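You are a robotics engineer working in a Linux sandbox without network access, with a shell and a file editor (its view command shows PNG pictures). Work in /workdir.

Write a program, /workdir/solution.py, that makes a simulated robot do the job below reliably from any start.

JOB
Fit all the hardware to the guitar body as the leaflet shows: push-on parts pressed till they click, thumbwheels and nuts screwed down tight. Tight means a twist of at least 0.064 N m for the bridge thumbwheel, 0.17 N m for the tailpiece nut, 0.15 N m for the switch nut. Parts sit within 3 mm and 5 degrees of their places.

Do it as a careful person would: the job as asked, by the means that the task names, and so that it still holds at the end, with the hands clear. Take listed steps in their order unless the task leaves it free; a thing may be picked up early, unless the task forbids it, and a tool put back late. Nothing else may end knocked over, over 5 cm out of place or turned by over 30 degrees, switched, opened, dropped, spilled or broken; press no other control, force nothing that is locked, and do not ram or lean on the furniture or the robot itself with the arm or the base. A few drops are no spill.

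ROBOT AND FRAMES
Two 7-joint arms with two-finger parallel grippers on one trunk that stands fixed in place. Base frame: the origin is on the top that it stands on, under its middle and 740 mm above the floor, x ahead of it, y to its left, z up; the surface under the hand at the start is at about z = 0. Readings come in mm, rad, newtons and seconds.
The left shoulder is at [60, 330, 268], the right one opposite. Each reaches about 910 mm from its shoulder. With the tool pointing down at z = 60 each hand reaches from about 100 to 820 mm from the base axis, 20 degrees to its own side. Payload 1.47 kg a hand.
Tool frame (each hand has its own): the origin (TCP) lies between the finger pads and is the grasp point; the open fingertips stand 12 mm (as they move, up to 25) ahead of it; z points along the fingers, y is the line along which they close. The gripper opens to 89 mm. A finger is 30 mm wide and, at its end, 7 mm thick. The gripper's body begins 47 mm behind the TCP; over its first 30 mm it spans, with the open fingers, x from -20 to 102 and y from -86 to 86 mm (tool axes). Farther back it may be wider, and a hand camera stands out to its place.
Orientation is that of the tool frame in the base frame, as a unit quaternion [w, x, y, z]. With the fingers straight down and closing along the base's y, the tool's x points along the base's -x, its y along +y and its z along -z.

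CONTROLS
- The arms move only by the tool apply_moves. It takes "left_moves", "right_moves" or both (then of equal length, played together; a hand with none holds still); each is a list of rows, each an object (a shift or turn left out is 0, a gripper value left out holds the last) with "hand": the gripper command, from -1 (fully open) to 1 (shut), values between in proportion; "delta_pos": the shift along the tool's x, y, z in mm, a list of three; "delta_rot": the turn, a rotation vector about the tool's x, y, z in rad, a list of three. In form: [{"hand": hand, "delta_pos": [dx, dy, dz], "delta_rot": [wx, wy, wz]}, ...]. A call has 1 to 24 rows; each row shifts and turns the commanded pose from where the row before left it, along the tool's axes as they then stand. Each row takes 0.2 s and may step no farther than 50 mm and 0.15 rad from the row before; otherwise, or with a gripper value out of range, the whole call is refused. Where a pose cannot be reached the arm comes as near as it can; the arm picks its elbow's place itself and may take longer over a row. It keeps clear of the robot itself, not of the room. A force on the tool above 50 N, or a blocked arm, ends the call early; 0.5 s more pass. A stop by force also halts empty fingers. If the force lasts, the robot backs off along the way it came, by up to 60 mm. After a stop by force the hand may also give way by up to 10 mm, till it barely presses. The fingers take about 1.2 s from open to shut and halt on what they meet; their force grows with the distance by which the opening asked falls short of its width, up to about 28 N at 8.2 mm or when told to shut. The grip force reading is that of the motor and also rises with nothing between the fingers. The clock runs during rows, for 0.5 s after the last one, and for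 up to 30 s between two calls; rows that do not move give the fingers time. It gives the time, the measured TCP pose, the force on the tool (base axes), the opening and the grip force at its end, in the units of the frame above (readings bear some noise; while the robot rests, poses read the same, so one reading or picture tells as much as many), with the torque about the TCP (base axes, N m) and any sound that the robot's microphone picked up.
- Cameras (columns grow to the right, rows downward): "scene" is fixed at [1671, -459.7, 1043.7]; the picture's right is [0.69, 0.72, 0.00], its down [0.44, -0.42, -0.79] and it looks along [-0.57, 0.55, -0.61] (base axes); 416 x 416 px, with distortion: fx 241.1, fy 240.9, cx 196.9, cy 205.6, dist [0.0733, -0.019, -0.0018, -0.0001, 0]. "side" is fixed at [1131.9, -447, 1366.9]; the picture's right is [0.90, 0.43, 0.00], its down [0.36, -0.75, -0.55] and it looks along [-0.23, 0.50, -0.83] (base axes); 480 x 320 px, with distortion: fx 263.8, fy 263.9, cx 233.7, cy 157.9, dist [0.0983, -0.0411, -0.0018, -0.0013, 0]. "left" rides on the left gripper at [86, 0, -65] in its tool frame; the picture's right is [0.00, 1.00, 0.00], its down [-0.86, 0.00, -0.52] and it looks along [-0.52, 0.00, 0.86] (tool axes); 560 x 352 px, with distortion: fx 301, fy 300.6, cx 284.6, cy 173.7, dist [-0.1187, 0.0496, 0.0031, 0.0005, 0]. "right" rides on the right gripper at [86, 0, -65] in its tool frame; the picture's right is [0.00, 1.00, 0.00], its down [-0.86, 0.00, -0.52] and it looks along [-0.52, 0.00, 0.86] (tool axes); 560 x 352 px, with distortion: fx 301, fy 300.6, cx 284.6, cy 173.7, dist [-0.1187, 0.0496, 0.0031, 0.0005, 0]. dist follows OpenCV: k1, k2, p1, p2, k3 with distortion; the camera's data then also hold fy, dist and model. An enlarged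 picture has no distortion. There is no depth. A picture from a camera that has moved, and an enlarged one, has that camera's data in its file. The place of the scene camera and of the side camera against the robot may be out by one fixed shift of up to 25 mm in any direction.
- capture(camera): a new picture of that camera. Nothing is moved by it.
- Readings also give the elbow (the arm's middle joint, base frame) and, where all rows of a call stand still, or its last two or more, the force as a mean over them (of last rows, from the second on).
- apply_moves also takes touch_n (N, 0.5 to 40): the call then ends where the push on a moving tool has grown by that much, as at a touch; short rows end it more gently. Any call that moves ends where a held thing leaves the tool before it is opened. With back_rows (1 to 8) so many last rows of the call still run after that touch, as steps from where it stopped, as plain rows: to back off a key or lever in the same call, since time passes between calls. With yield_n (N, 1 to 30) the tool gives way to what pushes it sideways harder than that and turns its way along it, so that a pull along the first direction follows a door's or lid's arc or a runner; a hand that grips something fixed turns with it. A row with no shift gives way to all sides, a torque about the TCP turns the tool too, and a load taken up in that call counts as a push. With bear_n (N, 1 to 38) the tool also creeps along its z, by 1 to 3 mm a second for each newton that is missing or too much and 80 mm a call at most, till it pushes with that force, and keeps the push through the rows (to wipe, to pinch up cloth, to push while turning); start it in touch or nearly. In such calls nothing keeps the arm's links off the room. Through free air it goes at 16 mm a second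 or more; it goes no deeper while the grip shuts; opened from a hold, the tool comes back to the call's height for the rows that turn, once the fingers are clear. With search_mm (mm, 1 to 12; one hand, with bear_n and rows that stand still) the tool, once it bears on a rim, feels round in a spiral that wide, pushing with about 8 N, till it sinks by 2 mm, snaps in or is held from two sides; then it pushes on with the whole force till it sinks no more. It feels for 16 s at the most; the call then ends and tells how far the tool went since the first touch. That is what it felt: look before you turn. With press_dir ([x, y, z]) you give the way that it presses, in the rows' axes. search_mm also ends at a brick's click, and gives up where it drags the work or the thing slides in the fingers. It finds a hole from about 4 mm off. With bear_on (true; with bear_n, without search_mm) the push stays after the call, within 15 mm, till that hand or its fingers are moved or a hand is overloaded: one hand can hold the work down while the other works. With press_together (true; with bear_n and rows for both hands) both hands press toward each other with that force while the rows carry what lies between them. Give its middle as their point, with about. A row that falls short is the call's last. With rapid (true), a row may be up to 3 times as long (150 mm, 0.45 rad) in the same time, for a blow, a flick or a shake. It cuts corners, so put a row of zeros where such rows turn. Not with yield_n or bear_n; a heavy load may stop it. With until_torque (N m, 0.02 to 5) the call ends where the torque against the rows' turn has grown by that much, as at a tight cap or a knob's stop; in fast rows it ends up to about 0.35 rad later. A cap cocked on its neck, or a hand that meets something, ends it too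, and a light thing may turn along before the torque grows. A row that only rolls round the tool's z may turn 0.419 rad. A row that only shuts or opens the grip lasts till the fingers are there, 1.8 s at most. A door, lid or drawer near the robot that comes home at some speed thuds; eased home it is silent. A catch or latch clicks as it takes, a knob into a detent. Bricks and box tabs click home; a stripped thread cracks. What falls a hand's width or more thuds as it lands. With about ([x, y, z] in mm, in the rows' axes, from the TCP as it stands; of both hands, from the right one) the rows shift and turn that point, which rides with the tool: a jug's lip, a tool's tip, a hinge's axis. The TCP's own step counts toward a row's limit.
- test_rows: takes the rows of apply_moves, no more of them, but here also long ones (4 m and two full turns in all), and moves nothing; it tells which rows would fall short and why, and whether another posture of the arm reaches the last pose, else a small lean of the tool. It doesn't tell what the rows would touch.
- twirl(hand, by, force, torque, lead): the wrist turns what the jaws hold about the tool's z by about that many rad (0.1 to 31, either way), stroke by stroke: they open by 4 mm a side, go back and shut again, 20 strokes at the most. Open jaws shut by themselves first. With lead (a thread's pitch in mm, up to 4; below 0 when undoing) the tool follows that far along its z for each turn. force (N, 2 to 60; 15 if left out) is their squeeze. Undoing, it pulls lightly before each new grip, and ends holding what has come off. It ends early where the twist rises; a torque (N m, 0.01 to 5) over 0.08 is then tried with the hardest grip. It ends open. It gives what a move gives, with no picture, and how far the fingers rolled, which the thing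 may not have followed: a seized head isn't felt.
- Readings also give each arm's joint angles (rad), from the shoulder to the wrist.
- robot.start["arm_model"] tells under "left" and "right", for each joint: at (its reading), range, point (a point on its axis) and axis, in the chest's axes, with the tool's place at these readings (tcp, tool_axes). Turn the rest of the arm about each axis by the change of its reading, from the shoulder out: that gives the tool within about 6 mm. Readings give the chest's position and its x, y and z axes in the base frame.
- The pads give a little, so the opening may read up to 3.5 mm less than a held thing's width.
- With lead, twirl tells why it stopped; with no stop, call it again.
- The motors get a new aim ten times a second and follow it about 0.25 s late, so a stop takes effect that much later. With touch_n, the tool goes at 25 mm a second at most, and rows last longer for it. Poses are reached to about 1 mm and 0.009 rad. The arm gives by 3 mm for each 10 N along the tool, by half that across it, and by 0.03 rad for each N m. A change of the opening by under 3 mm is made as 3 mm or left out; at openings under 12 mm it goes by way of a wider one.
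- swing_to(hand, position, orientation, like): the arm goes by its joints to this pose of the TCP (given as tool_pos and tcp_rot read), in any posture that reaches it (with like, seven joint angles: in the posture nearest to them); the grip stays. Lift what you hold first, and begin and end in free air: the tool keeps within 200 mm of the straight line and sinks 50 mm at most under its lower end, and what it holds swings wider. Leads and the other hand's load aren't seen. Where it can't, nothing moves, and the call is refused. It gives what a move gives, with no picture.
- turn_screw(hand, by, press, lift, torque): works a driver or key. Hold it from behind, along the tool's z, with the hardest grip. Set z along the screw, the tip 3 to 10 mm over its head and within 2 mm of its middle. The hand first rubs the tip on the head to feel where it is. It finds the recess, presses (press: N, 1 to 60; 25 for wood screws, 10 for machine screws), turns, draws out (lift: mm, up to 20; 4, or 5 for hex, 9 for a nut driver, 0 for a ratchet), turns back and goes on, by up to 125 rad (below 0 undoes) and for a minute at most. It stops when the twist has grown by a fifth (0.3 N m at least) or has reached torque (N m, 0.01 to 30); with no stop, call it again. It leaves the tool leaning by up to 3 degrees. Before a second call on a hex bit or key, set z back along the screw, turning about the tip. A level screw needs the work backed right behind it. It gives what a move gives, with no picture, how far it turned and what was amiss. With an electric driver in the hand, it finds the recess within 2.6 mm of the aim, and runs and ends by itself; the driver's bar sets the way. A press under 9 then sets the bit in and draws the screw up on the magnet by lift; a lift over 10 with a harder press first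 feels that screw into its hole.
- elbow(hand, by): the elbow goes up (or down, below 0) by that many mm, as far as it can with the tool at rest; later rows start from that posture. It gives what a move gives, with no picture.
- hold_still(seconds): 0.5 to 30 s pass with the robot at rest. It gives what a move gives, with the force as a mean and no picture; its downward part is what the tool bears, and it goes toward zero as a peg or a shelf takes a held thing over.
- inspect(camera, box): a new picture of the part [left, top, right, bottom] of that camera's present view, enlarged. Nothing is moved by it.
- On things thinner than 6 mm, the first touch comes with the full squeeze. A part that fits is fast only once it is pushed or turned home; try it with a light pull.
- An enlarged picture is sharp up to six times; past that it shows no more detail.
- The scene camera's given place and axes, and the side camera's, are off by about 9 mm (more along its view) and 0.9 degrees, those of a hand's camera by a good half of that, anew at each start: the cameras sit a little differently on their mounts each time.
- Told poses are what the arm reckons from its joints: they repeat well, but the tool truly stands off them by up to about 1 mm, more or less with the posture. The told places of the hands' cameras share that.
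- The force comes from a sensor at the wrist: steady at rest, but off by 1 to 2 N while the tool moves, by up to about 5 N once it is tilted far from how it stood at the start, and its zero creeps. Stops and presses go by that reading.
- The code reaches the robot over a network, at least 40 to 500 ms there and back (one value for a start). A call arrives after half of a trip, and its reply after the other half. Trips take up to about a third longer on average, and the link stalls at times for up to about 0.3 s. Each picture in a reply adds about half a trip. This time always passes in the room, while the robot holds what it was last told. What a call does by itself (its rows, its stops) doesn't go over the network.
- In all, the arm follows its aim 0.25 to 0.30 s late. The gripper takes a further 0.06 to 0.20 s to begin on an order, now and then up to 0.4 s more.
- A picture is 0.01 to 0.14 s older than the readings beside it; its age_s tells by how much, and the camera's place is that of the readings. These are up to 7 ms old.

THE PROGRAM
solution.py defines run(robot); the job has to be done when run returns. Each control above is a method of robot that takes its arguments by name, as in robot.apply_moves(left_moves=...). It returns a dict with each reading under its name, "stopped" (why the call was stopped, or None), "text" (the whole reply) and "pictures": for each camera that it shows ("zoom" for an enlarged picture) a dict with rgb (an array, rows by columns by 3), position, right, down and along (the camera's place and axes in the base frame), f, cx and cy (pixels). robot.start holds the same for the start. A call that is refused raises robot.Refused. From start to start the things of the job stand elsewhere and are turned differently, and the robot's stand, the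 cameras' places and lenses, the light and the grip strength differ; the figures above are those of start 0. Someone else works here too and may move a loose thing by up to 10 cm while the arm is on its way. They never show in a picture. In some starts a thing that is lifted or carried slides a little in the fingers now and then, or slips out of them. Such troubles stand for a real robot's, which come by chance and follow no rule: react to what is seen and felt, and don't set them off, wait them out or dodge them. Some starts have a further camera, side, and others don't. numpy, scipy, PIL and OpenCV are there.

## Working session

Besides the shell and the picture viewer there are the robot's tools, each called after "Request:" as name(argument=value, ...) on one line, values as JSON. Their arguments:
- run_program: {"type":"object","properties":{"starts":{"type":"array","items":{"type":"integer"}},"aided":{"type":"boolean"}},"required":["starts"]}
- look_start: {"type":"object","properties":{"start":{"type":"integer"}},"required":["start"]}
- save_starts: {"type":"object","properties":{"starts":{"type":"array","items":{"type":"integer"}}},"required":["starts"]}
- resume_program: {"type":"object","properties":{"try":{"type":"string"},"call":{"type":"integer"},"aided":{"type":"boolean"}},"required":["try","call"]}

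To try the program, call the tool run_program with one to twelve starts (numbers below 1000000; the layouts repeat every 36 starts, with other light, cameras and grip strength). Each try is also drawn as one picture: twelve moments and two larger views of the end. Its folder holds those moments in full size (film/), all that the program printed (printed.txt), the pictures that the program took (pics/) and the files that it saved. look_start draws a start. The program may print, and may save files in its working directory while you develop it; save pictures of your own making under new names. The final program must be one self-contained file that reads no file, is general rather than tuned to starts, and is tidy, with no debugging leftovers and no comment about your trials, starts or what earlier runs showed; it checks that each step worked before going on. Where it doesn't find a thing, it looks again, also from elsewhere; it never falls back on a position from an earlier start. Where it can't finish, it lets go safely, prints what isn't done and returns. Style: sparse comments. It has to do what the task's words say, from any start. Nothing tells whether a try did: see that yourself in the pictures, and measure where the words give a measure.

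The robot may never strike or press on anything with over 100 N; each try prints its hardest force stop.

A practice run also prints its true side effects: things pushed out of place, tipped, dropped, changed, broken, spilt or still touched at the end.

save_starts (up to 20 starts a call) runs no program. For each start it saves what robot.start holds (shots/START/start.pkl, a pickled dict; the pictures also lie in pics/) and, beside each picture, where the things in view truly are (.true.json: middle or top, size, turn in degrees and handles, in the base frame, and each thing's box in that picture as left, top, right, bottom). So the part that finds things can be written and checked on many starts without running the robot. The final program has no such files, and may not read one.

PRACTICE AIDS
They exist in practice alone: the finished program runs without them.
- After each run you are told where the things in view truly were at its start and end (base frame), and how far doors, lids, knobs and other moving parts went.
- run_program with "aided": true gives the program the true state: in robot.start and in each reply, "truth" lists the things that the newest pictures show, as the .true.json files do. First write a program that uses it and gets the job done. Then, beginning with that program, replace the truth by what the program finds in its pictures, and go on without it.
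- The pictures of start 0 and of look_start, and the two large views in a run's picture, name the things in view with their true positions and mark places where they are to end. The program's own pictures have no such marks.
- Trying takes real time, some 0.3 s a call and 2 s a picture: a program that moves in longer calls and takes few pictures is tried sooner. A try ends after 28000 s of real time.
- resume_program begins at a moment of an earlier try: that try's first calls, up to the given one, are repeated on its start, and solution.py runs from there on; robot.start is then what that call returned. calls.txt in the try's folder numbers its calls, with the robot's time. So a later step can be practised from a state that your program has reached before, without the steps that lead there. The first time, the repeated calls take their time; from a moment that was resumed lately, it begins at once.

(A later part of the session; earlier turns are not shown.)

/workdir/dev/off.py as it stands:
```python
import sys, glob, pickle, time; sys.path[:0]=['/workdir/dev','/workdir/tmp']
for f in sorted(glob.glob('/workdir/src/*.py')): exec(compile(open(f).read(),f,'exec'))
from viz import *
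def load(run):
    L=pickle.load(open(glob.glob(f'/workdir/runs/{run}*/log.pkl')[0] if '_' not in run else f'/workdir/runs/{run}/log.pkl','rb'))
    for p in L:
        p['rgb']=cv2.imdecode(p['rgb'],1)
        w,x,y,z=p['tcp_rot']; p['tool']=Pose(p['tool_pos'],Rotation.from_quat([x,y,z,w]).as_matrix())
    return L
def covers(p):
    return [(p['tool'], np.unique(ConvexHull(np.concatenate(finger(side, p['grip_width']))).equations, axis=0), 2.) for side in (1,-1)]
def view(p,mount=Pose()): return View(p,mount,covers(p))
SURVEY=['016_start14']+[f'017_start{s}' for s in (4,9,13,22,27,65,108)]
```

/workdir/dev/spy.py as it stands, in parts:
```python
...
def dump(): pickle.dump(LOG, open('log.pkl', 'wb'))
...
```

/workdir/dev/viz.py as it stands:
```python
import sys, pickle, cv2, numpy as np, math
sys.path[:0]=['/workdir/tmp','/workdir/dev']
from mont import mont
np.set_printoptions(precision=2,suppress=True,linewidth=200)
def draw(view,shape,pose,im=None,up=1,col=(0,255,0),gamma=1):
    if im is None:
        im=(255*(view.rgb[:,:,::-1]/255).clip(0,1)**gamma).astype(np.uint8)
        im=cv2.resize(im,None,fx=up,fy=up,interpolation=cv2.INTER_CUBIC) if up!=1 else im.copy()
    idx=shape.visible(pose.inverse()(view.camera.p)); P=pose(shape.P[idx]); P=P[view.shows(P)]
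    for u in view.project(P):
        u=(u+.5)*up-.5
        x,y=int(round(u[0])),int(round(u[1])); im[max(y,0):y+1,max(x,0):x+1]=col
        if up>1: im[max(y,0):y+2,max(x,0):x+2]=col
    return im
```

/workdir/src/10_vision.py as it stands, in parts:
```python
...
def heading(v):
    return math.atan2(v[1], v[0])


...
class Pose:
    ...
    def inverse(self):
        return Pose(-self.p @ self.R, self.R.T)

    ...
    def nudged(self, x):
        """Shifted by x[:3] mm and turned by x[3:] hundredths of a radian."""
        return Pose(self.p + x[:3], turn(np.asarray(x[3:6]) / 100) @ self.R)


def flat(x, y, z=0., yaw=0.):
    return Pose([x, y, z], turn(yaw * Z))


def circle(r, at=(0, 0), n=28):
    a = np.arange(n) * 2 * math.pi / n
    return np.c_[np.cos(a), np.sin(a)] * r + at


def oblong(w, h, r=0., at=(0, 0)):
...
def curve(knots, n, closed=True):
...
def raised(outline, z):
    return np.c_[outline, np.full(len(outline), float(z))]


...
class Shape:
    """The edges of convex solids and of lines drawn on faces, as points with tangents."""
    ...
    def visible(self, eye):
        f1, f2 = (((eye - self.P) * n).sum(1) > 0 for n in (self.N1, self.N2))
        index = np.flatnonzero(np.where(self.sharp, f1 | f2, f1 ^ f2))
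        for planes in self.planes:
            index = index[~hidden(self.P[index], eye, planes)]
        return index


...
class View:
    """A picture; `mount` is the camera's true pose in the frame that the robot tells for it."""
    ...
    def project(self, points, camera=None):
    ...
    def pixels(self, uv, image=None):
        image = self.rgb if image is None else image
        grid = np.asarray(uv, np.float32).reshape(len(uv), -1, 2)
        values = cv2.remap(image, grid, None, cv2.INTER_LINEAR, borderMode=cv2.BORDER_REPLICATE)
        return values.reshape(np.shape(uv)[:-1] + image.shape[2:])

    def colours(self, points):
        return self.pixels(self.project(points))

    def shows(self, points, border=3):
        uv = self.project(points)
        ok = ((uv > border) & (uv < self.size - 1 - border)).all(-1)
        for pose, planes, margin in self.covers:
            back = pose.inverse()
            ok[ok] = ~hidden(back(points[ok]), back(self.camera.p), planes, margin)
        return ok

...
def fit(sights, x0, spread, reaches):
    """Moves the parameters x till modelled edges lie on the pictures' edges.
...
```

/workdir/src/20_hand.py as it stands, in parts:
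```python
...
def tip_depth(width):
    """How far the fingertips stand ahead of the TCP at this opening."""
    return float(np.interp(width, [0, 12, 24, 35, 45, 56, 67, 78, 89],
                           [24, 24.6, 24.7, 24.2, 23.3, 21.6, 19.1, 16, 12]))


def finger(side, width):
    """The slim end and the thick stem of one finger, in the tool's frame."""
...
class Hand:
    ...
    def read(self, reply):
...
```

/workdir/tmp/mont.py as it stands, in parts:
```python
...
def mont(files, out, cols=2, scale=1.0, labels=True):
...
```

```bash
cd /workdir && cat dev/e2.py dev/e3.py; cat tmp/mont.py show.py; ls runs; ls shots/0 shots/0/pics; cat shots/0/pics/*side.true.json | head -c 3500
```

```text
def run(robot):
    robot = Spy(robot)
    L, R = Hand(robot, 'left'), Hand(robot, 'right')
    def park(h): h.travel(Pose([380, 450*h.side, 220], down(math.pi + .3*h.side)))
    for h in (L, R):
        h.mount = Pose().nudged(FIX[h.name]); h.swing(Pose([380, 430*h.side, 260], down(math.pi + .3*h.side)))
    G = flat(539, -35, 0, math.radians(92.66)) @ flat(0, 1.2)
    def best(h, P, yaw):
        return min((Pose(P, down(yaw + k*math.pi)) for k in (0, 1)), key=lambda p: abs(h.roll(p)))
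    def pick(h, P, yaw, w, up, extra=14):
        T = best(h, np.array(P) + (up + tip_depth(w) + .6)*Z, yaw)
        h.open_to(w + extra); h.travel(T.shifted(45*Z)); h.zoom(P, 40); h.go(T.shifted(20*Z)); h.go(T, step=4, touch_n=5); h.shut(); h.rise(45)
        return up + tip_depth(w) + .6
    def relay(d, w, yaw=math.pi-.5):
        P = G([-10, 80, 42]); T = best(L, P + d*Z, yaw)
        L.travel(T.shifted(25*Z)); L.go(T.shifted(6*Z)); L.go(T.shifted(-2*Z), step=1.5, touch_n=3); L.open_to(w+10); L.rise(50); park(L)
        return P
    def insert(h, S, yaw, d, top, low, **kw):
        T = best(h, S + d*Z, h.azimuth(S) + math.pi if yaw is None else yaw)
        h.travel(T.shifted((top+25)*Z)); h.zoom([h.pose([0,0,d]), S+top*Z], 30); h.go(T.shifted((top+12)*Z)); h.go(T.shifted((top+3)*Z))
        h.go(T.shifted((low-3)*Z), step=1.5, touch_n=4); print('bottom at', h.pose.p[2]-d)
    def press(h, d, forces=(10, 20, 30, 38)):
        for f in forces:
            h.rows([{}]*4, bear_n=f); print('bottom at', h.pose.p[2]-d)
    def leave(h, w, S, m=40):
        h.open_to(w+6); h.rise(45); h.zoom(S+50*Z, m)
    def screw(h, d, tq):
        h.rows([{}]*3, bear_n=4)
        for k in range(4):
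            if h.read(robot.twirl(hand=h.name, by=25, force=20, torque=tq, lead=1.0)): break
        print('bottom at', h.pose.p[2]-d)
    gy = math.radians(92.66)
    print('== wheel'); d = pick(L, [534, 379, 8], math.pi/2, 23, 1.5); S = G([-76, 37, 0]); insert(L, S, None, d, 63, 43); screw(L, d, .09); L.rise(45); L.zoom(S+50*Z, 30)
    print('== tail'); d = pick(L, [438, 377, 8], 0, 19, 3); P = relay(d, 19, math.pi/2); d = pick(R, P, math.pi/2, 19, 3); S = G([-124, 0, 0]); insert(R, S, gy+math.pi/2, d, 65, 42); press(R, d, (10, 20)); leave(R, 19, S, 70); park(R)
    print('== nut'); d = pick(L, [420, 266, 8], math.pi/2+1.57, 23, 1.5); P = relay(d, 23); d = pick(R, P, 0, 23, 1.5); S = G([-124, -41, 0]); insert(R, S, None, d, 65, 55); screw(R, d, .22); R.rise(45); R.zoom(S+60*Z, 30)
    print('== pickup'); d = pick(R, [613, -411, 8], math.radians(82+90), 38, 17.5); S = G([-26, 0, 0]); insert(R, S, gy+math.pi/2, d, 42, 26); press(R, d); leave(R, 38, S, 70)
    print('== ring'); d = pick(R, [512, -319, 8], math.radians(87+90), 50, 1.5); insert(R, S, gy+math.pi/2, d, 54, 42); press(R, d); leave(R, 50, S, 70); park(R)
    print('== washer'); d = pick(L, [520, 255, 18], math.pi/2, 35, -3.5); S = G([128, 90, 0]); insert(L, S, None, d, 70, 46); leave(L, 35, S)
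    print('== snut'); d = pick(L, [505, 470, 0], math.pi, 24, 1.5); insert(L, S, None, d, 70, 44); screw(L, d, .2); L.rise(45); L.zoom(S+55*Z, 30)
    print('== knob'); d = pick(L, [398, 461, 0], math.pi/2, 23, 3); P = relay(d, 23); d = pick(R, P, 0, 23, 3); S = G([-100, -87, 0]); insert(R, S, None, d, 56, 44); press(R, d); leave(R, 23, S)
    dump()
def run(robot):
    robot = Spy(robot)
    L, R = Hand(robot, 'left'), Hand(robot, 'right')
    def park(h): h.travel(Pose([380, 450*h.side, 220], down(math.pi + .3*h.side)))
    for h in (L, R): h.mount = Pose().nudged(FIX[h.name])
    G = flat(539, -35, 0, math.radians(92.66)) @ flat(0, 1.2)
    def best(h, P, yaw):
        return min((Pose(P, down(yaw + k*math.pi)) for k in (0, 1)), key=lambda p: abs(h.roll(p)))
    def pick(h, P, yaw, w, up, extra=14):
        T = best(h, np.array(P) + (up + tip_depth(w) + .6)*Z, yaw)
        h.open_to(w + extra); h.travel(T.shifted(45*Z)); h.zoom(P, 40); h.go(T.shifted(20*Z)); h.go(T, step=4, touch_n=5); h.shut(); h.rise(45)
        return up + tip_depth(w) + .6
    def insert(h, S, yaw, d, top, low, **kw):
        T = best(h, S + d*Z, h.azimuth(S) + math.pi if yaw is None else yaw)
        h.travel(T.shifted((top+25)*Z)); h.zoom([h.pose([0,0,d]), S+top*Z], 30); h.go(T.shifted((top+12)*Z)); h.go(T.shifted((top+3)*Z))
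        h.go(T.shifted((low-3)*Z), step=1.5, touch_n=4); print('bottom at', h.pose.p[2]-d)
    def press(h, d, forces=(10, 20, 30, 38), **kw):
        for f in forces:
            try: h.rows([{}]*4, bear_n=f, **kw)
            except robot.Refused as e: print(e)
            print('bottom at', h.pose.p[2]-d)
        h.rows([{}]*5, bear_n=1, yield_n=1)
    def leave(h, w, S, m=40):
        h.open_to(w+6); h.rise(45); h.zoom(S+50*Z, m)
    def poke(h, S, z, **kw):
        h.shut(); T = best(h, S + (z+24.6)*Z, h.azimuth(S)); h.travel(T.shifted(20*Z)); h.go(T.shifted(5*Z)); h.go(T.shifted(-4*Z), step=1.5, touch_n=3); press(h, 24.6, **kw); h.rise(45); h.zoom(S+50*Z, 30)
    gy = math.radians(92.66)
    R.rise(30)
    print('== knob'); poke(R, G([-100, -87, 0]), 65.5, yield_n=2)
    print('== ring'); S = G([-26, 0, 0]); d = pick(R, [565, -343, 8], math.radians(86+90), 50, 1.5); insert(R, S, gy+math.pi/2, d, 54, 42); press(R, d, (10,15,20,25,30), yield_n=2); leave(R, 50, S, 70)
    print('== guard'); Gd = flat(417, -359, 18, math.pi/2)
    T = Pose(Gd([24, 1, -1]), down(math.pi/2, 0.25)); T = T @ Pose([0, 0, -22.5]); print(R.roll(T))
    R.open_to(68); R.travel(T.shifted(45*Z)); R.zoom(Gd.p, 80); R.go(T.shifted(20*Z)); R.go(T, step=4, touch_n=5); R.shut(); held = R.pose.inverse() @ Gd; R.rise(45); R.look()
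    seat = G @ flat(62, -85, 50); T = seat @ held.inverse()
    R.travel(T.shifted(30*Z)); R.look(); R.go(T.shifted(12*Z)); R.go(T.shifted(-3*Z), step=1.5, touch_n=4); print((R.pose@held).p); R.look()
    R.open_to(60); R.rise(45); R.look(); park(R)
    poke(L, G([52, -78, 0]), 55, press_dir=[0.4, 0, 0.9])
    print('== strip'); S = G([-76, 37, 0]); L.open_to(34); T = best(L, S + 69.5*Z, L.azimuth(S)); L.travel(T.shifted(20*Z)); L.go(T)
    for tq in (.1, .15, .2, .3, .45, .7):
        L.read(robot.twirl(hand='left', by=3, force=20, torque=tq, lead=1.0))
    L.rise(50)
    S = G([128, 90, 0]); L.open_to(36); T = best(L, S + 72*Z, L.azimuth(S)); L.travel(T.shifted(20*Z)); L.go(T)
    for tq in (.2, .3, .4, .5, .7):
        L.read(robot.twirl(hand='left', by=3, force=20, torque=tq, lead=1.0))
    L.rise(50); L.look()
    dump()
import sys, cv2, numpy as np
def mont(files, out, cols=2, scale=1.0, labels=True):
    ims=[]
    for f in files:
        im=cv2.imread(f) if isinstance(f,str) else f
        if scale!=1: im=cv2.resize(im,None,fx=scale,fy=scale,interpolation=cv2.INTER_AREA if scale<1 else cv2.INTER_CUBIC)
        if labels and isinstance(f,str): cv2.putText(im,f.split('/')[-1][:-4],(3,14),0,0.45,(0,255,255),1)
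        ims.append(im)
    H=max(i.shape[0] for i in ims); W=max(i.shape[1] for i in ims)
    rows=(len(ims)+cols-1)//cols
    M=np.zeros((rows*H,cols*W,3),np.uint8)
    for k,i in enumerate(ims):
        M[k//cols*H:k//cols*H+i.shape[0],k%cols*W:k%cols*W+i.shape[1]]=i
    cv2.imwrite(out,M)
if __name__=='__main__':
    mont(sys.argv[4:],sys.argv[1],int(sys.argv[2]),float(sys.argv[3]))
#!/usr/bin/env python3
# show.py RUN cols scale [numbers | a-b] : montage of a run's pictures to tmp/a.png
import sys, glob, os, re
sys.path.insert(0,'/workdir/tmp')
from mont import mont
run=glob.glob(f'/workdir/runs/{int(sys.argv[1]):03d}_*')[0]
fs={int(os.path.basename(f).split('_')[0]):f for f in glob.glob(run+'/pics/*.png')}
sel=[]
for a in sys.argv[4:] or ['1-99999']:
    lo,hi=(map(int,a.split('-')) if '-' in a else (int(a),int(a)))
    sel+=[fs[n] for n in sorted(fs) if lo<=n<=hi]
os.remove('/workdir/tmp/a.png') if os.path.exists('/workdir/tmp/a.png') else None
mont(sel[:40],'/workdir/tmp/a.png',int(sys.argv[2]),float(sys.argv[3])); print(len(sel))
003_start3
004_start0
005_start0
006_start0
007_start0
008_start0
009_start0
010_start0
011_start0
012_start0
013_start0
014_start0
014_start1
014_start13
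014_start14
014_start2
014_start22
014_start23
014_start27
014_start3
014_start4
014_start5
014_start9
015_start2
016_start14
017_start108
017_start13
017_start22
017_start27
017_start4
017_start65
017_start9
shots/0:
pics
start.pkl

shots/0/pics:
000_left.json
000_left.png
000_left.true.json
000_right.json
000_right.png
000_right.true.json
000_scene.json
000_scene.png
000_scene.true.json
000_side.json
000_side.png
000_side.true.json
{"time_s": 0.0, "things": [{"name": "guitar body", "centre": [539.0, -35.0, 35.0], "size": [421.0, 307.0, 70.0], "yaw": 93.0, "tilt": 0, "foot_top_z": [0.0, 70.0], "box": [131, 157, 202, 234]}, {"name": "saddle bridge", "centre": [337.0, 301.0, 7.0], "size": [14.0, 90.0, 15.0], "yaw": -180.0, "tilt": 90, "foot_top_z": [0.0, 14.0], "box": [168, 133, 178, 144]}, {"name": "tailpiece", "centre": [438.0, 377.0, 15.0], "size": [19.0, 104.0, 13.0], "yaw": 90.0, "tilt": 0, "foot_top_z": [8.0, 21.0], "box": [186, 131, 200, 139]}, {"name": "switch washer", "centre": [520.0, 255.0, 19.0], "size": [35.0, 35.0, 2.0], "yaw": 90.0, "tilt": 0, "foot_top_z": [18.0, 20.0], "box": [192, 151, 197, 156]}, {"name": "black pickup", "centre": [659.0, -312.0, 22.0], "size": [38.0, 70.0, 28.0], "yaw": -19.0, "tilt": 0, "foot_top_z": [8.0, 36.0], "box": [150, 242, 168, 258]}, {"name": "pickup ring", "centre": [512.0, -319.0, 12.0], "size": [50.0, 92.0, 8.0], "yaw": 87.0, "tilt": 0, "foot_top_z": [8.0, 16.0], "box": [123, 230, 145, 247]}, {"name": "cream pickup", "centre": [613.0, -411.0, 22.0], "size": [38.0, 70.0, 28.0], "yaw": 82.0, "tilt": 0, "foot_top_z": [8.0, 36.0], "box": [130, 257, 148, 274]}, {"name": "pickup ring", "centre": [498.0, -441.0, 12.0], "size": [50.0, 92.0, 8.0], "yaw": -167.0, "tilt": 0, "foot_top_z": [8.0, 16.0], "box": [105, 250, 125, 272]}, {"name":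 "bridge thumbwheel", "centre": [520.0, 315.0, 12.0], "size": [23.0, 23.0, 8.0], "yaw": 90.0, "tilt": 0, "foot_top_z": [8.0, 16.0]}, {"name": "tailpiece nut", "centre": [420.0, 266.0, 16.0], "size": [23.0, 23.0, 16.0], "yaw": 131.0, "tilt": 0, "foot_top_z": [8.0, 24.0]}, {"name": "bridge thumbwheel", "centre": [534.0, 379.0, 12.0], "size": [23.0, 23.0, 8.0], "yaw": 34.0, "tilt": 0, "foot_top_z": [8.0, 16.0]}, {"name": "tailpiece nut", "centre": [463.0, 264.0, 16.0], "size": [23.0, 23.0, 16.0], "yaw": -104.0, "tilt": 0, "foot_top_z": [8.0, 24.0]}, {"name": "volume knob", "centre": [583.0, 264.0, 17.0], "size": [23.0, 23.0, 19.0], "yaw": -42.0, "tilt": 0, "foot_top_z": [8.0, 27.0]}, {"name": "volume knob", "centre": [398.0, 461.0, 9.0], "size": [23.0, 23.0, 19.0], "yaw": 62.0, "tilt": 0, "foot_top_z": [0.0, 19.0]}, {"name": "tone knob", "centre": [616.0, 346.0, 17.0], "size": [23.0, 23.0, 19.0], "yaw": -65.0, "tilt": 0, "foot_top_z": [8.0, 27.0]}, {"name": "tone knob", "centre": [609.0, 474.0, 9.0], "size": [23.0, 23.0, 19.0], "yaw": -96.0, "tilt": 0, "foot_top_z": [0.0, 19.0]}]}
```

```bash
cd /workdir && cat > tmp/v1.py <<'E'
exec(open('dev/off.py').read())
L=load('017_start22')
print([(p['tag'],p['hand'],p['rgb'].shape) for p in L])
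ims=[p['rgb'][:,:,::-1] for p in L if p['tag'] in('cal','finger') and p['hand']=='left']
import inspect; print(inspect.getsource(mont))
mont(ims,3,1,'tmp/a.png') if False else None
E
python3 tmp/v1.py
```

```text
[('', 'left', (352, 560, 3)), ('', 'right', (352, 560, 3)), ('cal', 'right', (352, 560, 3)), ('cal', 'right', (352, 560, 3)), ('cal', 'right', (352, 560, 3)), ('cal', 'right', (352, 560, 3)), ('cal', 'right', (352, 560, 3)), ('finger', 'right', (350, 560, 3)), ('finger', 'right', (350, 560, 3)), ('finger', 'right', (350, 560, 3)), ('leaf', 'right', (350, 560, 3)), ('tile-100', 'right', (350, 560, 3)), ('tile-100', 'right', (350, 560, 3)), ('tile-100', 'right', (350, 560, 3)), ('tile100', 'right', (350, 560, 3)), ('tile100', 'right', (350, 560, 3)), ('tile100', 'right', (350, 560, 3)), ('cal', 'left', (352, 560, 3)), ('cal', 'left', (352, 560, 3)), ('cal', 'left', (352, 560, 3)), ('cal', 'left', (352, 560, 3)), ('cal', 'left', (352, 560, 3)), ('finger', 'left', (350, 560, 3)), ('finger', 'left', (350, 560, 3)), ('finger', 'left', (350, 560, 3)), ('tile-100', 'left', (350, 560, 3)), ('tile-100', 'left', (350, 560, 3)), ('tile-100', 'left', (350, 560, 3)), ('tile100', 'left', (350, 560, 3)), ('tile100', 'left', (350, 560, 3)), ('tile100', 'left', (350, 560, 3))]
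def mont(files, out, cols=2, scale=1.0, labels=True):
    ims=[]
    for f in files:
        im=cv2.imread(f) if isinstance(f,str) else f
        if scale!=1: im=cv2.resize(im,None,fx=scale,fy=scale,interpolation=cv2.INTER_AREA if scale<1 else cv2.INTER_CUBIC)
        if labels and isinstance(f,str): cv2.putText(im,f.split('/')[-1][:-4],(3,14),0,0.45,(0,255,255),1)
        ims.append(im)
    H=max(i.shape[0] for i in ims); W=max(i.shape[1] for i in ims)
    rows=(len(ims)+cols-1)//cols
    M=np.zeros((rows*H,cols*W,3),np.uint8)
    for k,i in enumerate(ims):
        M[k//cols*H:k//cols*H+i.shape[0],k%cols*W:k%cols*W+i.shape[1]]=i
    cv2.imwrite(out,M)
```

```bash
cd /workdir && cat > tmp/v1.py <<'E'
exec(open('dev/off.py').read())
L=load('017_start22')
ims=[p['rgb'][:,:,::-1].copy() for p in L if p['tag'] in('cal','finger') and p['hand']=='left']
mont(ims,'tmp/a.png',3,1)
E
python3 tmp/v1.py
```

```text
(no output)
```

View /workdir/tmp/a.png

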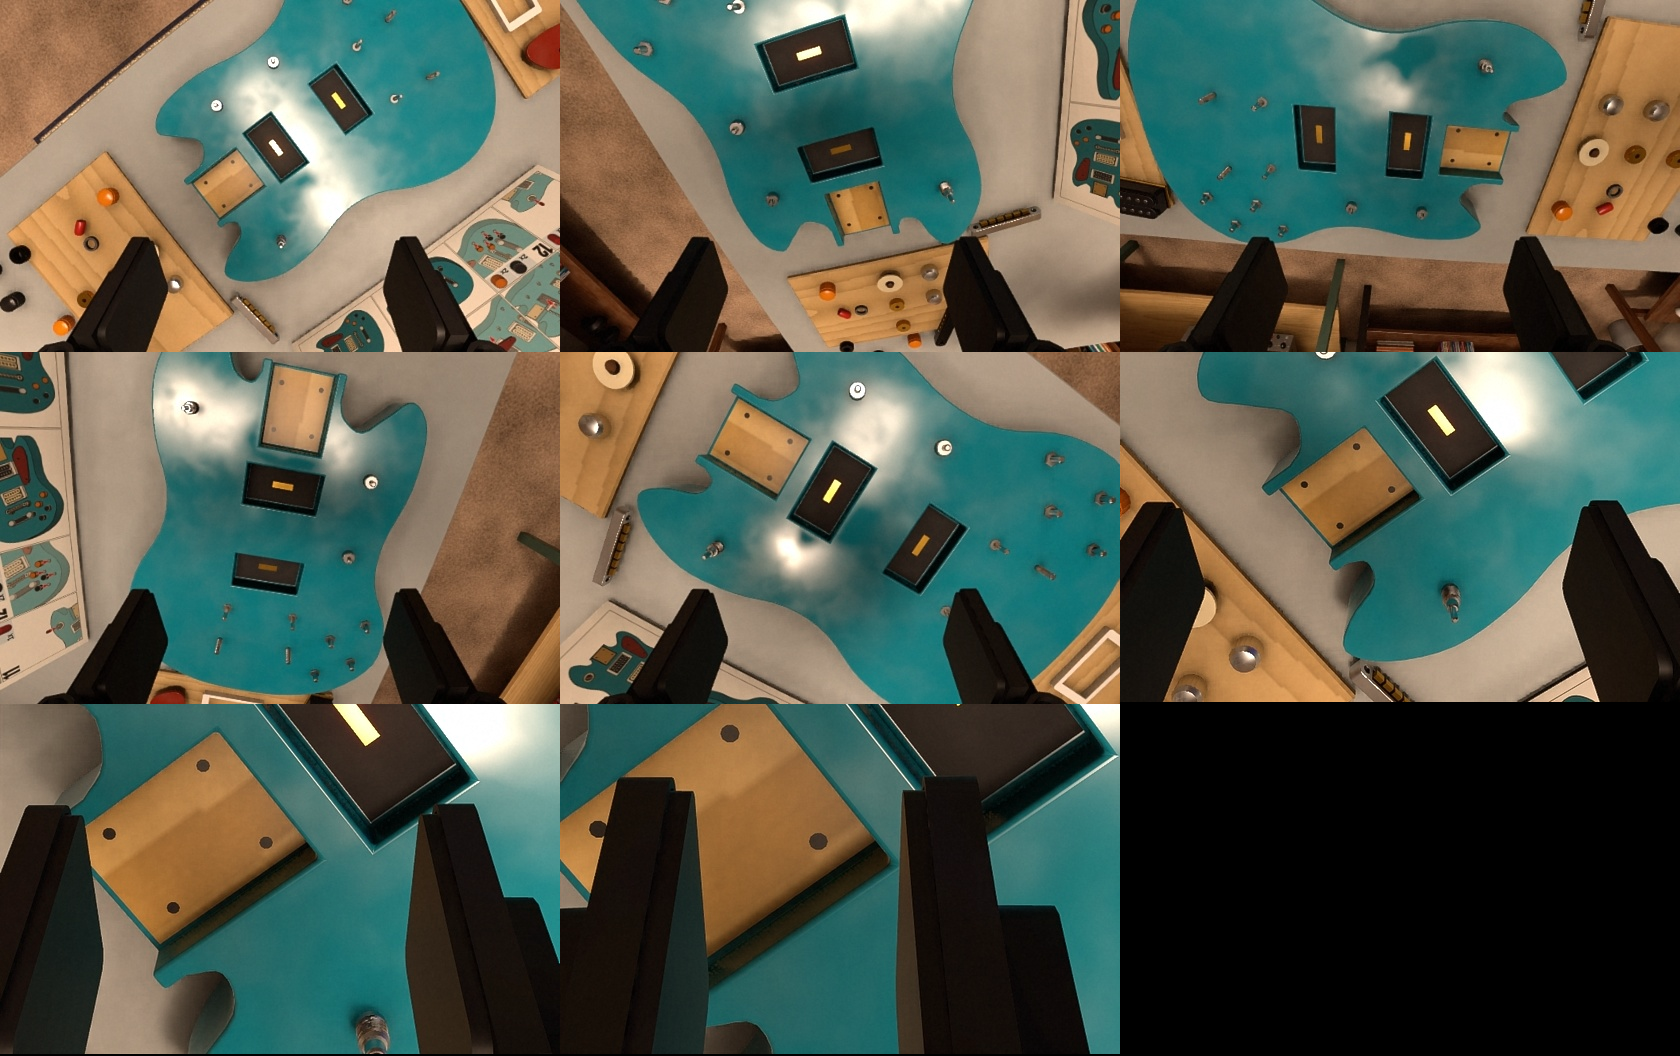

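```bash
cd /workdir && cat > src/30_models.py <<'E'


# ---------------------------------------------------------------- the guitar and its hardware (mm)

TOP = 42.
BODY = curve([176, 35.3, 164.4, 37.1, 157.9, 43.3, 159.4, 51.3, 166.4, 59.2, 184.4, 66, 200.5, 75, 208.7, 83.4,
              207, 93.3, 196.6, 105.7, 180.1, 116.2, 159.1, 124.5, 136.4, 127.2, 110, 125.1, 83.6, 119.2, 60.5, 111.5,
              37.4, 109.1, 17.6, 111.2, -2.2, 117.5, -22.1, 127.9, -45, 139.3, -71.5, 147.6, -101.2, 151.7,
              -129.1, 147.2, -151.8, 137.1, -171.6, 120.3, -188.2, 95.9, -200.3, 68.1, -206.8, 36.8, -209.3, 3.7,
              -210.1, -32.7, -205.9, -64.1, -197.6, -90.7, -183.3, -116.2, -161.9, -136.7, -138.3, -150.2,
              -114.4, -153.8, -88, -150.1, -65.2, -142.4, -45.8, -131.4, -25.7, -120.2, -2.2, -113.2, 20.9, -111.6,
              44, -113.6, 66.9, -118.7, 93.4, -122.8, 119.9, -122.4, 142.8, -119.3, 156.9, -113, 165, -104.7,
              166.7, -95.4, 160.1, -88.1, 147.9, -76.5, 137.9, -66.7, 133.6, -58.4, 136.4, -49.1, 143, -40.8,
              151.2, -36.7, 162.8, -35.5, 176, -35.7], 420, closed=False)
E
cat > tmp/c1.py <<'E'
exec(open('dev/off.py').read())
CAV=[-26,68]
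def guitar_shape(step):
    return Shape(loops=[raised(oblong(40.5,72,at=(u,0)),41.55) for u in CAV]+[raised(oblong(6.8,20.8,at=(u,0)),26.4) for u in CAV]
      +[raised(circle(1.85,(u,v),8),26.36) for u in (120,162) for v in (18,-18)], rims=[raised(BODY,40.73)], step=step)
GS=guitar_shape(3)
def teal(rgb):
    r,g,b=np.moveaxis(rgb,-1,0); return ((g+b)/2-r)/(g+b+r+30)
def coarse(views):
    cell=4.; xs=np.arange(200,860,cell); ys=np.arange(-420,420,cell)
    grid=np.stack([*np.meshgrid(xs,ys),np.full((len(ys),len(xs)),41.)],-1)
    S=np.zeros(grid.shape[:2],np.float32); N=S.copy()
    for v in views:
        ok=v.shows(grid.reshape(-1,3)).reshape(S.shape); S+=ok*(2.*(teal(v.colours(grid))>.12)-1); N+=ok
    S/=np.maximum(N,1)
    best=(-1e9,)
    for yaw in np.arange(0,2*math.pi,.05):
        T=np.zeros((121,121),np.float32); P=flat(0,0,0,yaw)(raised(BODY,0))[:,:2]/cell+60
        cv2.fillPoly(T,[P.round().astype(np.int32)],1); T=2*T-cv2.dilate(T,np.ones((9,9)))
        R=cv2.filter2D(S,-1,T,borderType=cv2.BORDER_CONSTANT)/np.abs(T).sum()
        i,j=np.unravel_index(R.argmax(),R.shape)
        best=max(best,(R[i,j],xs[j],ys[i],yaw))
    return best
if __name__=='__main__':
  out={}
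  for run in SURVEY:
    L=load(run)
    for h in ('left','right'):
        t=time.time()
        V=[view(p) for p in L if p['tag']=='cal' and p['hand']==h]
        s,x,y,yaw=coarse(V[:1]); s2=coarse(V); t1=time.time()-t
        G=flat(*s2[1:3],0,s2[3])
        def place(v): return lambda x:(G.nudged(x[:6]),v.told@Pose().nudged(x[6:]))
        x_,sup=fit([(v,GS,place(v)) for v in V],np.zeros(12),[15,15,.3,.1,.1,5, 8,8,8,1.5,1.5,1.5],(24,16,10,6,3,3))
        g=G.nudged(x_[:6])
        print(run,h,f'{s:.2f} {x} {y} {math.degrees(yaw):.0f} | {s2[0]:.2f}',g.p,f'{math.degrees(heading(g.R[:,0])):.2f}',x_[6:],sup,f'{t1:.1f} {time.time()-t:.1f}')
        out[run,h]=(g,x_[6:])
  pickle.dump({k:(g.p,g.R,m) for k,(g,m) in out.items()},open('tmp/cal1.pkl','wb'))
E
python3 tmp/c1.py
```

```text
016_start14 left 0.33 544.0 24.0 89 | 0.55 [539.36  25.01   0.04] 88.74 [ 0.39  1.68  5.92 -0.13  0.81 -0.34] [0.94 0.92 0.92 0.9  0.94] 0.6 0.7
016_start14 right 0.31 540.0 28.0 89 | 0.51 [539.49  24.79  -0.22] 88.03 [ 0.72  0.88 -4.61 -0.03  0.08  0.61] [0.94 0.95 0.93 0.93 0.93] 0.6 0.7
017_start4 left 0.37 524.0 36.0 95 | 0.49 [516.04  32.34  -0.05] 94.47 [ 5.68  0.36  5.72 -0.34  0.83  0.2 ] [0.94 0.92 0.94 0.94 0.95] 0.6 0.7
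017_start4 right 0.39 520.0 32.0 95 | 0.59 [518.85  33.16   0.09] 94.04 [-0.76 -2.33  3.59 -0.61  0.12  0.46] [0.95 0.93 0.93 0.96 0.95] 0.6 0.7
017_start9 left 0.29 564.0 -256.0 295 | 0.53 [536.   -75.03   0.09] 84.40 [-6.45  2.7  12.22 -0.39  0.51 -0.47] [0.92 0.94 0.94 0.92 0.93] 0.6 0.7
017_start9 right 0.38 540.0 -76.0 83 | 0.58 [536.5  -75.39  -0.05] 84.60 [-0.12  6.35  4.2   0.52 -0.03 -0.72] [0.94 0.94 0.94 0.92 0.91] 0.6 0.7
017_start13 left 0.31 512.0 28.0 89 | 0.52 [512.9   25.06   0.05] 90.10 [-0.06  1.84  6.84  0.84  0.62 -0.8 ] [0.94 0.92 0.95 0.91 0.93] 0.6 0.7
017_start13 right 0.33 512.0 28.0 89 | 0.52 [512.48  24.09  -0.25] 90.89 [ 1.09 -2.16  2.36 -1.39  0.64 -1.75] [0.91 0.9  0.91 0.94 0.91] 0.6 0.7
017_start22 left 0.27 572.0 -252.0 292 | 0.53 [527.56 -79.54   0.13] 90.46 [ 3.27 -0.02 -5.05  0.5   0.68 -0.25] [0.94 0.95 0.96 0.93 0.95] 0.6 0.7
017_start22 right 0.35 516.0 -76.0 89 | 0.49 [527.07 -80.11  -0.18] 90.30 [ 5.71 -5.41  1.25  0.71  0.73 -0.35] [0.92 0.94 0.94 0.93 0.93] 0.6 0.7
017_start27 left 0.29 532.0 -68.0 92 | 0.53 [529.38 -64.25  -0.03] 94.23 [-0.14  6.07 10.1   0.19  0.32 -1.43] [0.93 0.92 0.93 0.87 0.93] 0.6 0.7
017_start27 right 0.36 532.0 -60.0 92 | 0.52 [528.65 -64.19  -0.08] 93.62 [-2.71  1.52 -1.6  -1.39  0.51 -1.27] [0.95 0.95 0.95 0.94 0.94] 0.6 0.7
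017_start65 left 0.29 536.0 28.0 89 | 0.45 [530.43  26.83   0.06] 87.74 [-0.76  5.3  -7.16 -0.1   0.32  0.74] [0.95 0.93 0.95 0.92 0.94] 0.6 0.7
017_start65 right 0.29 532.0 28.0 89 | 0.50 [529.74  24.57  -0.13] 87.73 [-0.6   4.51  1.85  0.65 -0.1   0.3 ] [0.94 0.93 0.91 0.94 0.95] 0.6 0.7
017_start108 left 0.37 544.0 -36.0 95 | 0.50 [538.48 -33.92  -1.23] 93.45 [ -0.99   6.7  -10.04   0.68   0.93  -1.06] [0.92 0.91 0.91 0.89 0.93] 0.6 0.7
017_start108 right 0.49 536.0 -40.0 95 | 0.62 [537.41 -34.57   0.07] 92.77 [ 1.67 -3.36  5.37  0.33 -0.8   0.55] [0.92 0.93 0.91 0.9  0.91] 0.6 0.7
```

```bash
cd /workdir && cat > tmp/c2.py <<'E'
exec(open('dev/off.py').read())
cal=pickle.load(open('tmp/cal1.pkl','rb'))
ims=[]
for run,h in (('017_start9','right'),('017_start27','left')):
    L=load(run)
    for p in L:
        if p['tag']=='finger' and p['hand']==h:
            v=View(p,Pose().nudged(cal[run,h][2]))
            S=Shape([finger(s,p['grip_width'])[0] for s in (1,-1)],step=.6)
            im=(255*(p['rgb'][:,:,::-1]/255)**.55).astype(np.uint8)
            ims.append(draw(v,S,p['tool'],im=im.copy()))
            print(p['grip_width'])
mont(ims,'tmp/a.png',3,1.15)
E
python3 tmp/c2.py
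```

```text
88.8
44.8
20.0
88.7
45.2
20.0
```

View /workdir/tmp/a.png

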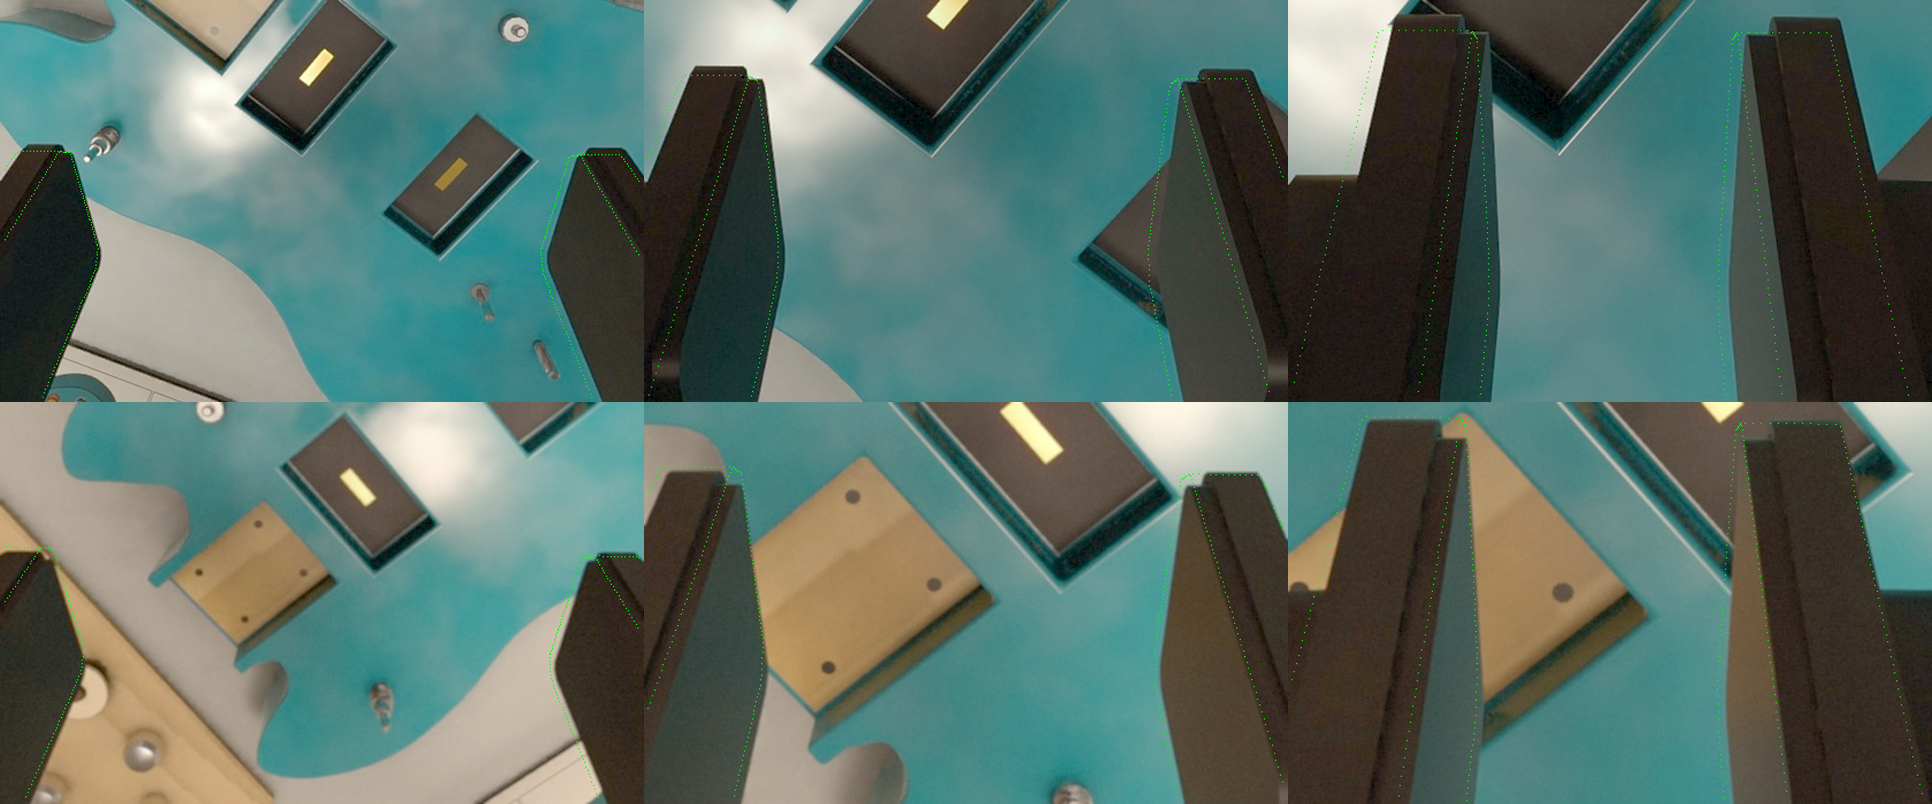

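```bash
cd /workdir && cat > tmp/c3.py <<'E'
__name__='x'
exec(open('tmp/c1.py').read())
cal=pickle.load(open('tmp/cal1.pkl','rb'))
from scipy.optimize import least_squares
def fsol(side,w,q):
    a,e1,r1,b,e2,r2,t1,t2,y0=q
    z=tip_depth(w)
    def slab(a,e,r,ya,yb):
        o=oblong(2*a,100,r,(0,z-e-50))
        return np.array([[x,side*(w/2+y),zz] for x,zz in o for y in (ya,yb)])
    return [slab(a,e1,r1,y0,t1),slab(b,e2,r2,t1,t2)]
def fshape(w,q,step=.7):
    S=Shape(fsol(1,w,q)+fsol(-1,w,q),step=step); k=S.P[:,2]>tip_depth(w)-14
    for n in ('P','T','N1','N2','sharp','weight'): setattr(S,n,getattr(S,n)[k])
    return S
q=np.array([14.5,1,2,15.3,0,2,2,7,0.])
D=[]
for run in SURVEY:
    L=load(run)
    for h in ('left','right'):
        D.append((run,h,[view(p) for p in L if p['tag']=='cal' and p['hand']==h],[(View(p),p) for p in L if p['tag']=='finger' and p['hand']==h]))
def calib(d,q,reaches=(10,6,3,3)):
    run,h,V,F=d; G=Pose(cal[run,h][1],np.eye(3)) if 0 else Pose(cal[run,h][0],cal[run,h][1]); M=Pose().nudged(cal[run,h][2])
    s=[(v,GS,lambda x,v=v:(G.nudged(x[:6]),v.told@M.nudged(x[6:]))) for v in V]+[(v,fshape(p['grip_width'],q),lambda x,v=v,p=p:(p['tool'],v.told@M.nudged(x[6:]))) for v,p in F]
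    x,sup=fit(s,np.zeros(12),[15,15,.5,.1,.1,5, 8,8,8,1.5,1.5,1.5],reaches)
    return G.nudged(x[:6]),M.nudged(x[6:]),sup,x
def score(q,Ms):
    tot=0
    for d,M in zip(D,Ms):
        for (v,p),g in zip(d[3],GR[id(d)]):
            v.camera=v.told@M; S=SH(round(p['grip_width']),tuple(q)); i=S.visible(p['tool'].inverse()(v.camera.p)); P=S.P[i].copy()
            P[:,1]+=np.sign(P[:,1])*(p['grip_width']-round(p['grip_width']))/2
            P=p['tool'](P); ok=v.shows(P); tot+=(v.pixels(v.project(P[ok]),g)*S.weight[i][ok]).sum()
    return tot
import functools
@functools.lru_cache(64)
def SH(w,q): return fshape(w,q)
def grad(v):
    g=np.sqrt((cv2.Sobel(v.rgb,-1,1,0)**2+cv2.Sobel(v.rgb,-1,0,1)**2).sum(2))/8; return cv2.GaussianBlur(g/(g+20),(0,0),.8)
GR={id(d):[grad(v) for v,p in d[3]] for d in D}
for it in range(4):
    R=[calib(d,q,(12,8,5,3,3)) for d in D]; Ms=[r[1] for r in R]
    print(it,q,np.mean([r[2] for r in R],0),np.mean([r[3] for r in R],0))
    for k in range(9):
        c=[q+np.eye(9)[k]*s for s in (-.6,-.3,-.1,0,.1,.3,.6)]
        q=max(c,key=lambda z:score(z,Ms))
print(q)
for d,r in zip(D,R): print(d[0],d[1],r[0].p,f'{math.degrees(heading(r[0].R[:,0])):.2f}',r[3][6:],r[2])
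ims=[]
for d,r in zip(D,R):
    if (d[0],d[1]) in (('017_start9','right'),('017_start27','left')):
        for v,p in d[3]:
            v.camera=v.told@r[1]; im=(255*(p['rgb'][:,:,::-1]/255)**.55).astype(np.uint8)
            ims.append(draw(v,fshape(p['grip_width'],q),p['tool'],im=im.copy()))
mont(ims,'tmp/a.png',3,1.15)
E
time python3 tmp/c3.py
```

```text
0 [14.5  1.   2.  15.3  0.   2.   2.   7.   0. ] [0.93 0.92 0.93 0.91 0.92 0.69 0.71 0.67] [ 0.03  0.05 -0.7   0.02 -0.   -0.22 -0.12 -0.24  0.7  -0.   -0.    0.22]
1 [14.5  0.7  2.3 15.4  0.1  2.1  2.   7.   0. ] [0.93 0.92 0.93 0.91 0.92 0.71 0.73 0.66] [ 0.04  0.05 -0.84  0.02 -0.   -0.23 -0.11 -0.29  0.84 -0.   -0.    0.23]
2 [14.5  0.6  2.4 15.5  0.   2.2  2.   7.   0. ] [0.93 0.92 0.93 0.91 0.92 0.71 0.73 0.67] [ 0.04  0.06 -0.9   0.01 -0.   -0.23 -0.11 -0.4   0.89 -0.03 -0.    0.23]
3 [14.6  0.5  2.5 15.6  0.   2.2  2.   7.   0. ] [0.93 0.92 0.93 0.91 0.92 0.71 0.73 0.67] [ 0.05  0.06 -0.96  0.01 -0.   -0.23 -0.11 -0.52  0.94 -0.06 -0.01  0.23]
[14.6  0.4  2.5 15.7 -0.1  2.3  2.   7.   0. ]
016_start14 left [539.88  24.9   -0.99] 88.22 [ 1.49  0.32  1.13  0.21 -0.56  0.79] [0.92 0.9  0.91 0.89 0.93 0.72 0.68 0.65]
016_start14 right [539.3   24.92  -1.05] 88.24 [-0.74 -0.98  0.75 -0.2   0.26 -0.34] [0.93 0.95 0.93 0.93 0.93 0.78 0.77 0.57]
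017_start4 left [516.19  32.46  -0.76] 94.34 [-1.31 -1.48  0.56 -0.37  0.32  0.23] [0.94 0.91 0.92 0.93 0.93 0.79 0.75 0.62]
017_start4 right [518.79  33.2   -0.52] 94.11 [-0.45 -0.28  0.61 -0.02  0.14 -0.11] [0.94 0.92 0.93 0.96 0.95 0.74 0.77 0.75]
017_start9 left [536.4  -74.99  -0.68] 84.70 [ 0.56 -1.09  0.79 -0.26 -0.06 -0.53] [0.92 0.93 0.93 0.91 0.92 0.73 0.71 0.63]
017_start9 right [536.45 -75.36  -0.42] 84.56 [-1.27 -0.07  0.32  0.02  0.33  0.15] [0.93 0.92 0.94 0.9  0.92 0.71 0.71 0.67]
017_start13 left [513.18  25.22  -0.56] 89.84 [ 0.71 -1.78  0.42 -0.46 -0.27  0.4 ] [0.93 0.91 0.94 0.91 0.92 0.7  0.65 0.69]
017_start13 right [513.11  24.48  -2.28] 90.06 [ 1.23 -0.36  2.18  0.1  -0.55  1.34] [0.89 0.9  0.91 0.93 0.91 0.69 0.73 0.6 ]
017_start22 left [527.46 -79.54  -0.88] 90.21 [ 1.74 -0.63  0.95 -0.09 -0.52  0.38] [0.93 0.92 0.95 0.92 0.94 0.77 0.82 0.75]
017_start22 right [527.06 -80.1   -0.25] 90.31 [-0.94 -0.02  0.01 -0.    0.27  0.06] [0.92 0.94 0.94 0.92 0.92 0.68 0.7  0.6 ]
017_start27 left [528.88 -64.16  -0.8 ] 93.47 [ 0.16 -1.72  0.39 -0.48 -0.26  1.28] [0.92 0.92 0.91 0.84 0.91 0.68 0.7  0.68]
017_start27 right [528.61 -64.13  -0.7 ] 93.56 [-0.46  0.55  0.77  0.24  0.11  0.16] [0.94 0.94 0.95 0.93 0.94 0.74 0.73 0.79]
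017_start65 left [530.09  26.79  -0.65] 88.26 [ 0.39  0.05  0.73  0.09  0.05 -0.91] [0.94 0.93 0.95 0.92 0.93 0.77 0.8  0.74]
017_start65 right [529.58  24.69  -1.5 ] 87.92 [-1.39 -0.96  1.3  -0.14  0.43 -0.28] [0.92 0.93 0.91 0.93 0.93 0.39 0.73 0.71]
017_start108 left [538.67 -34.02  -4.86] 92.68 [-0.58  0.66  3.86  0.57 -0.07  1.31] [0.89 0.89 0.9  0.89 0.9  0.75 0.75 0.62]
017_start108 right [537.46 -34.52  -0.19] 92.94 [-0.92 -0.52  0.19 -0.13  0.3  -0.25] [0.92 0.93 0.91 0.9  0.9  0.71 0.7  0.58]
real	0m59.556s
user	0m59.314s
sys	0m0.231s
```

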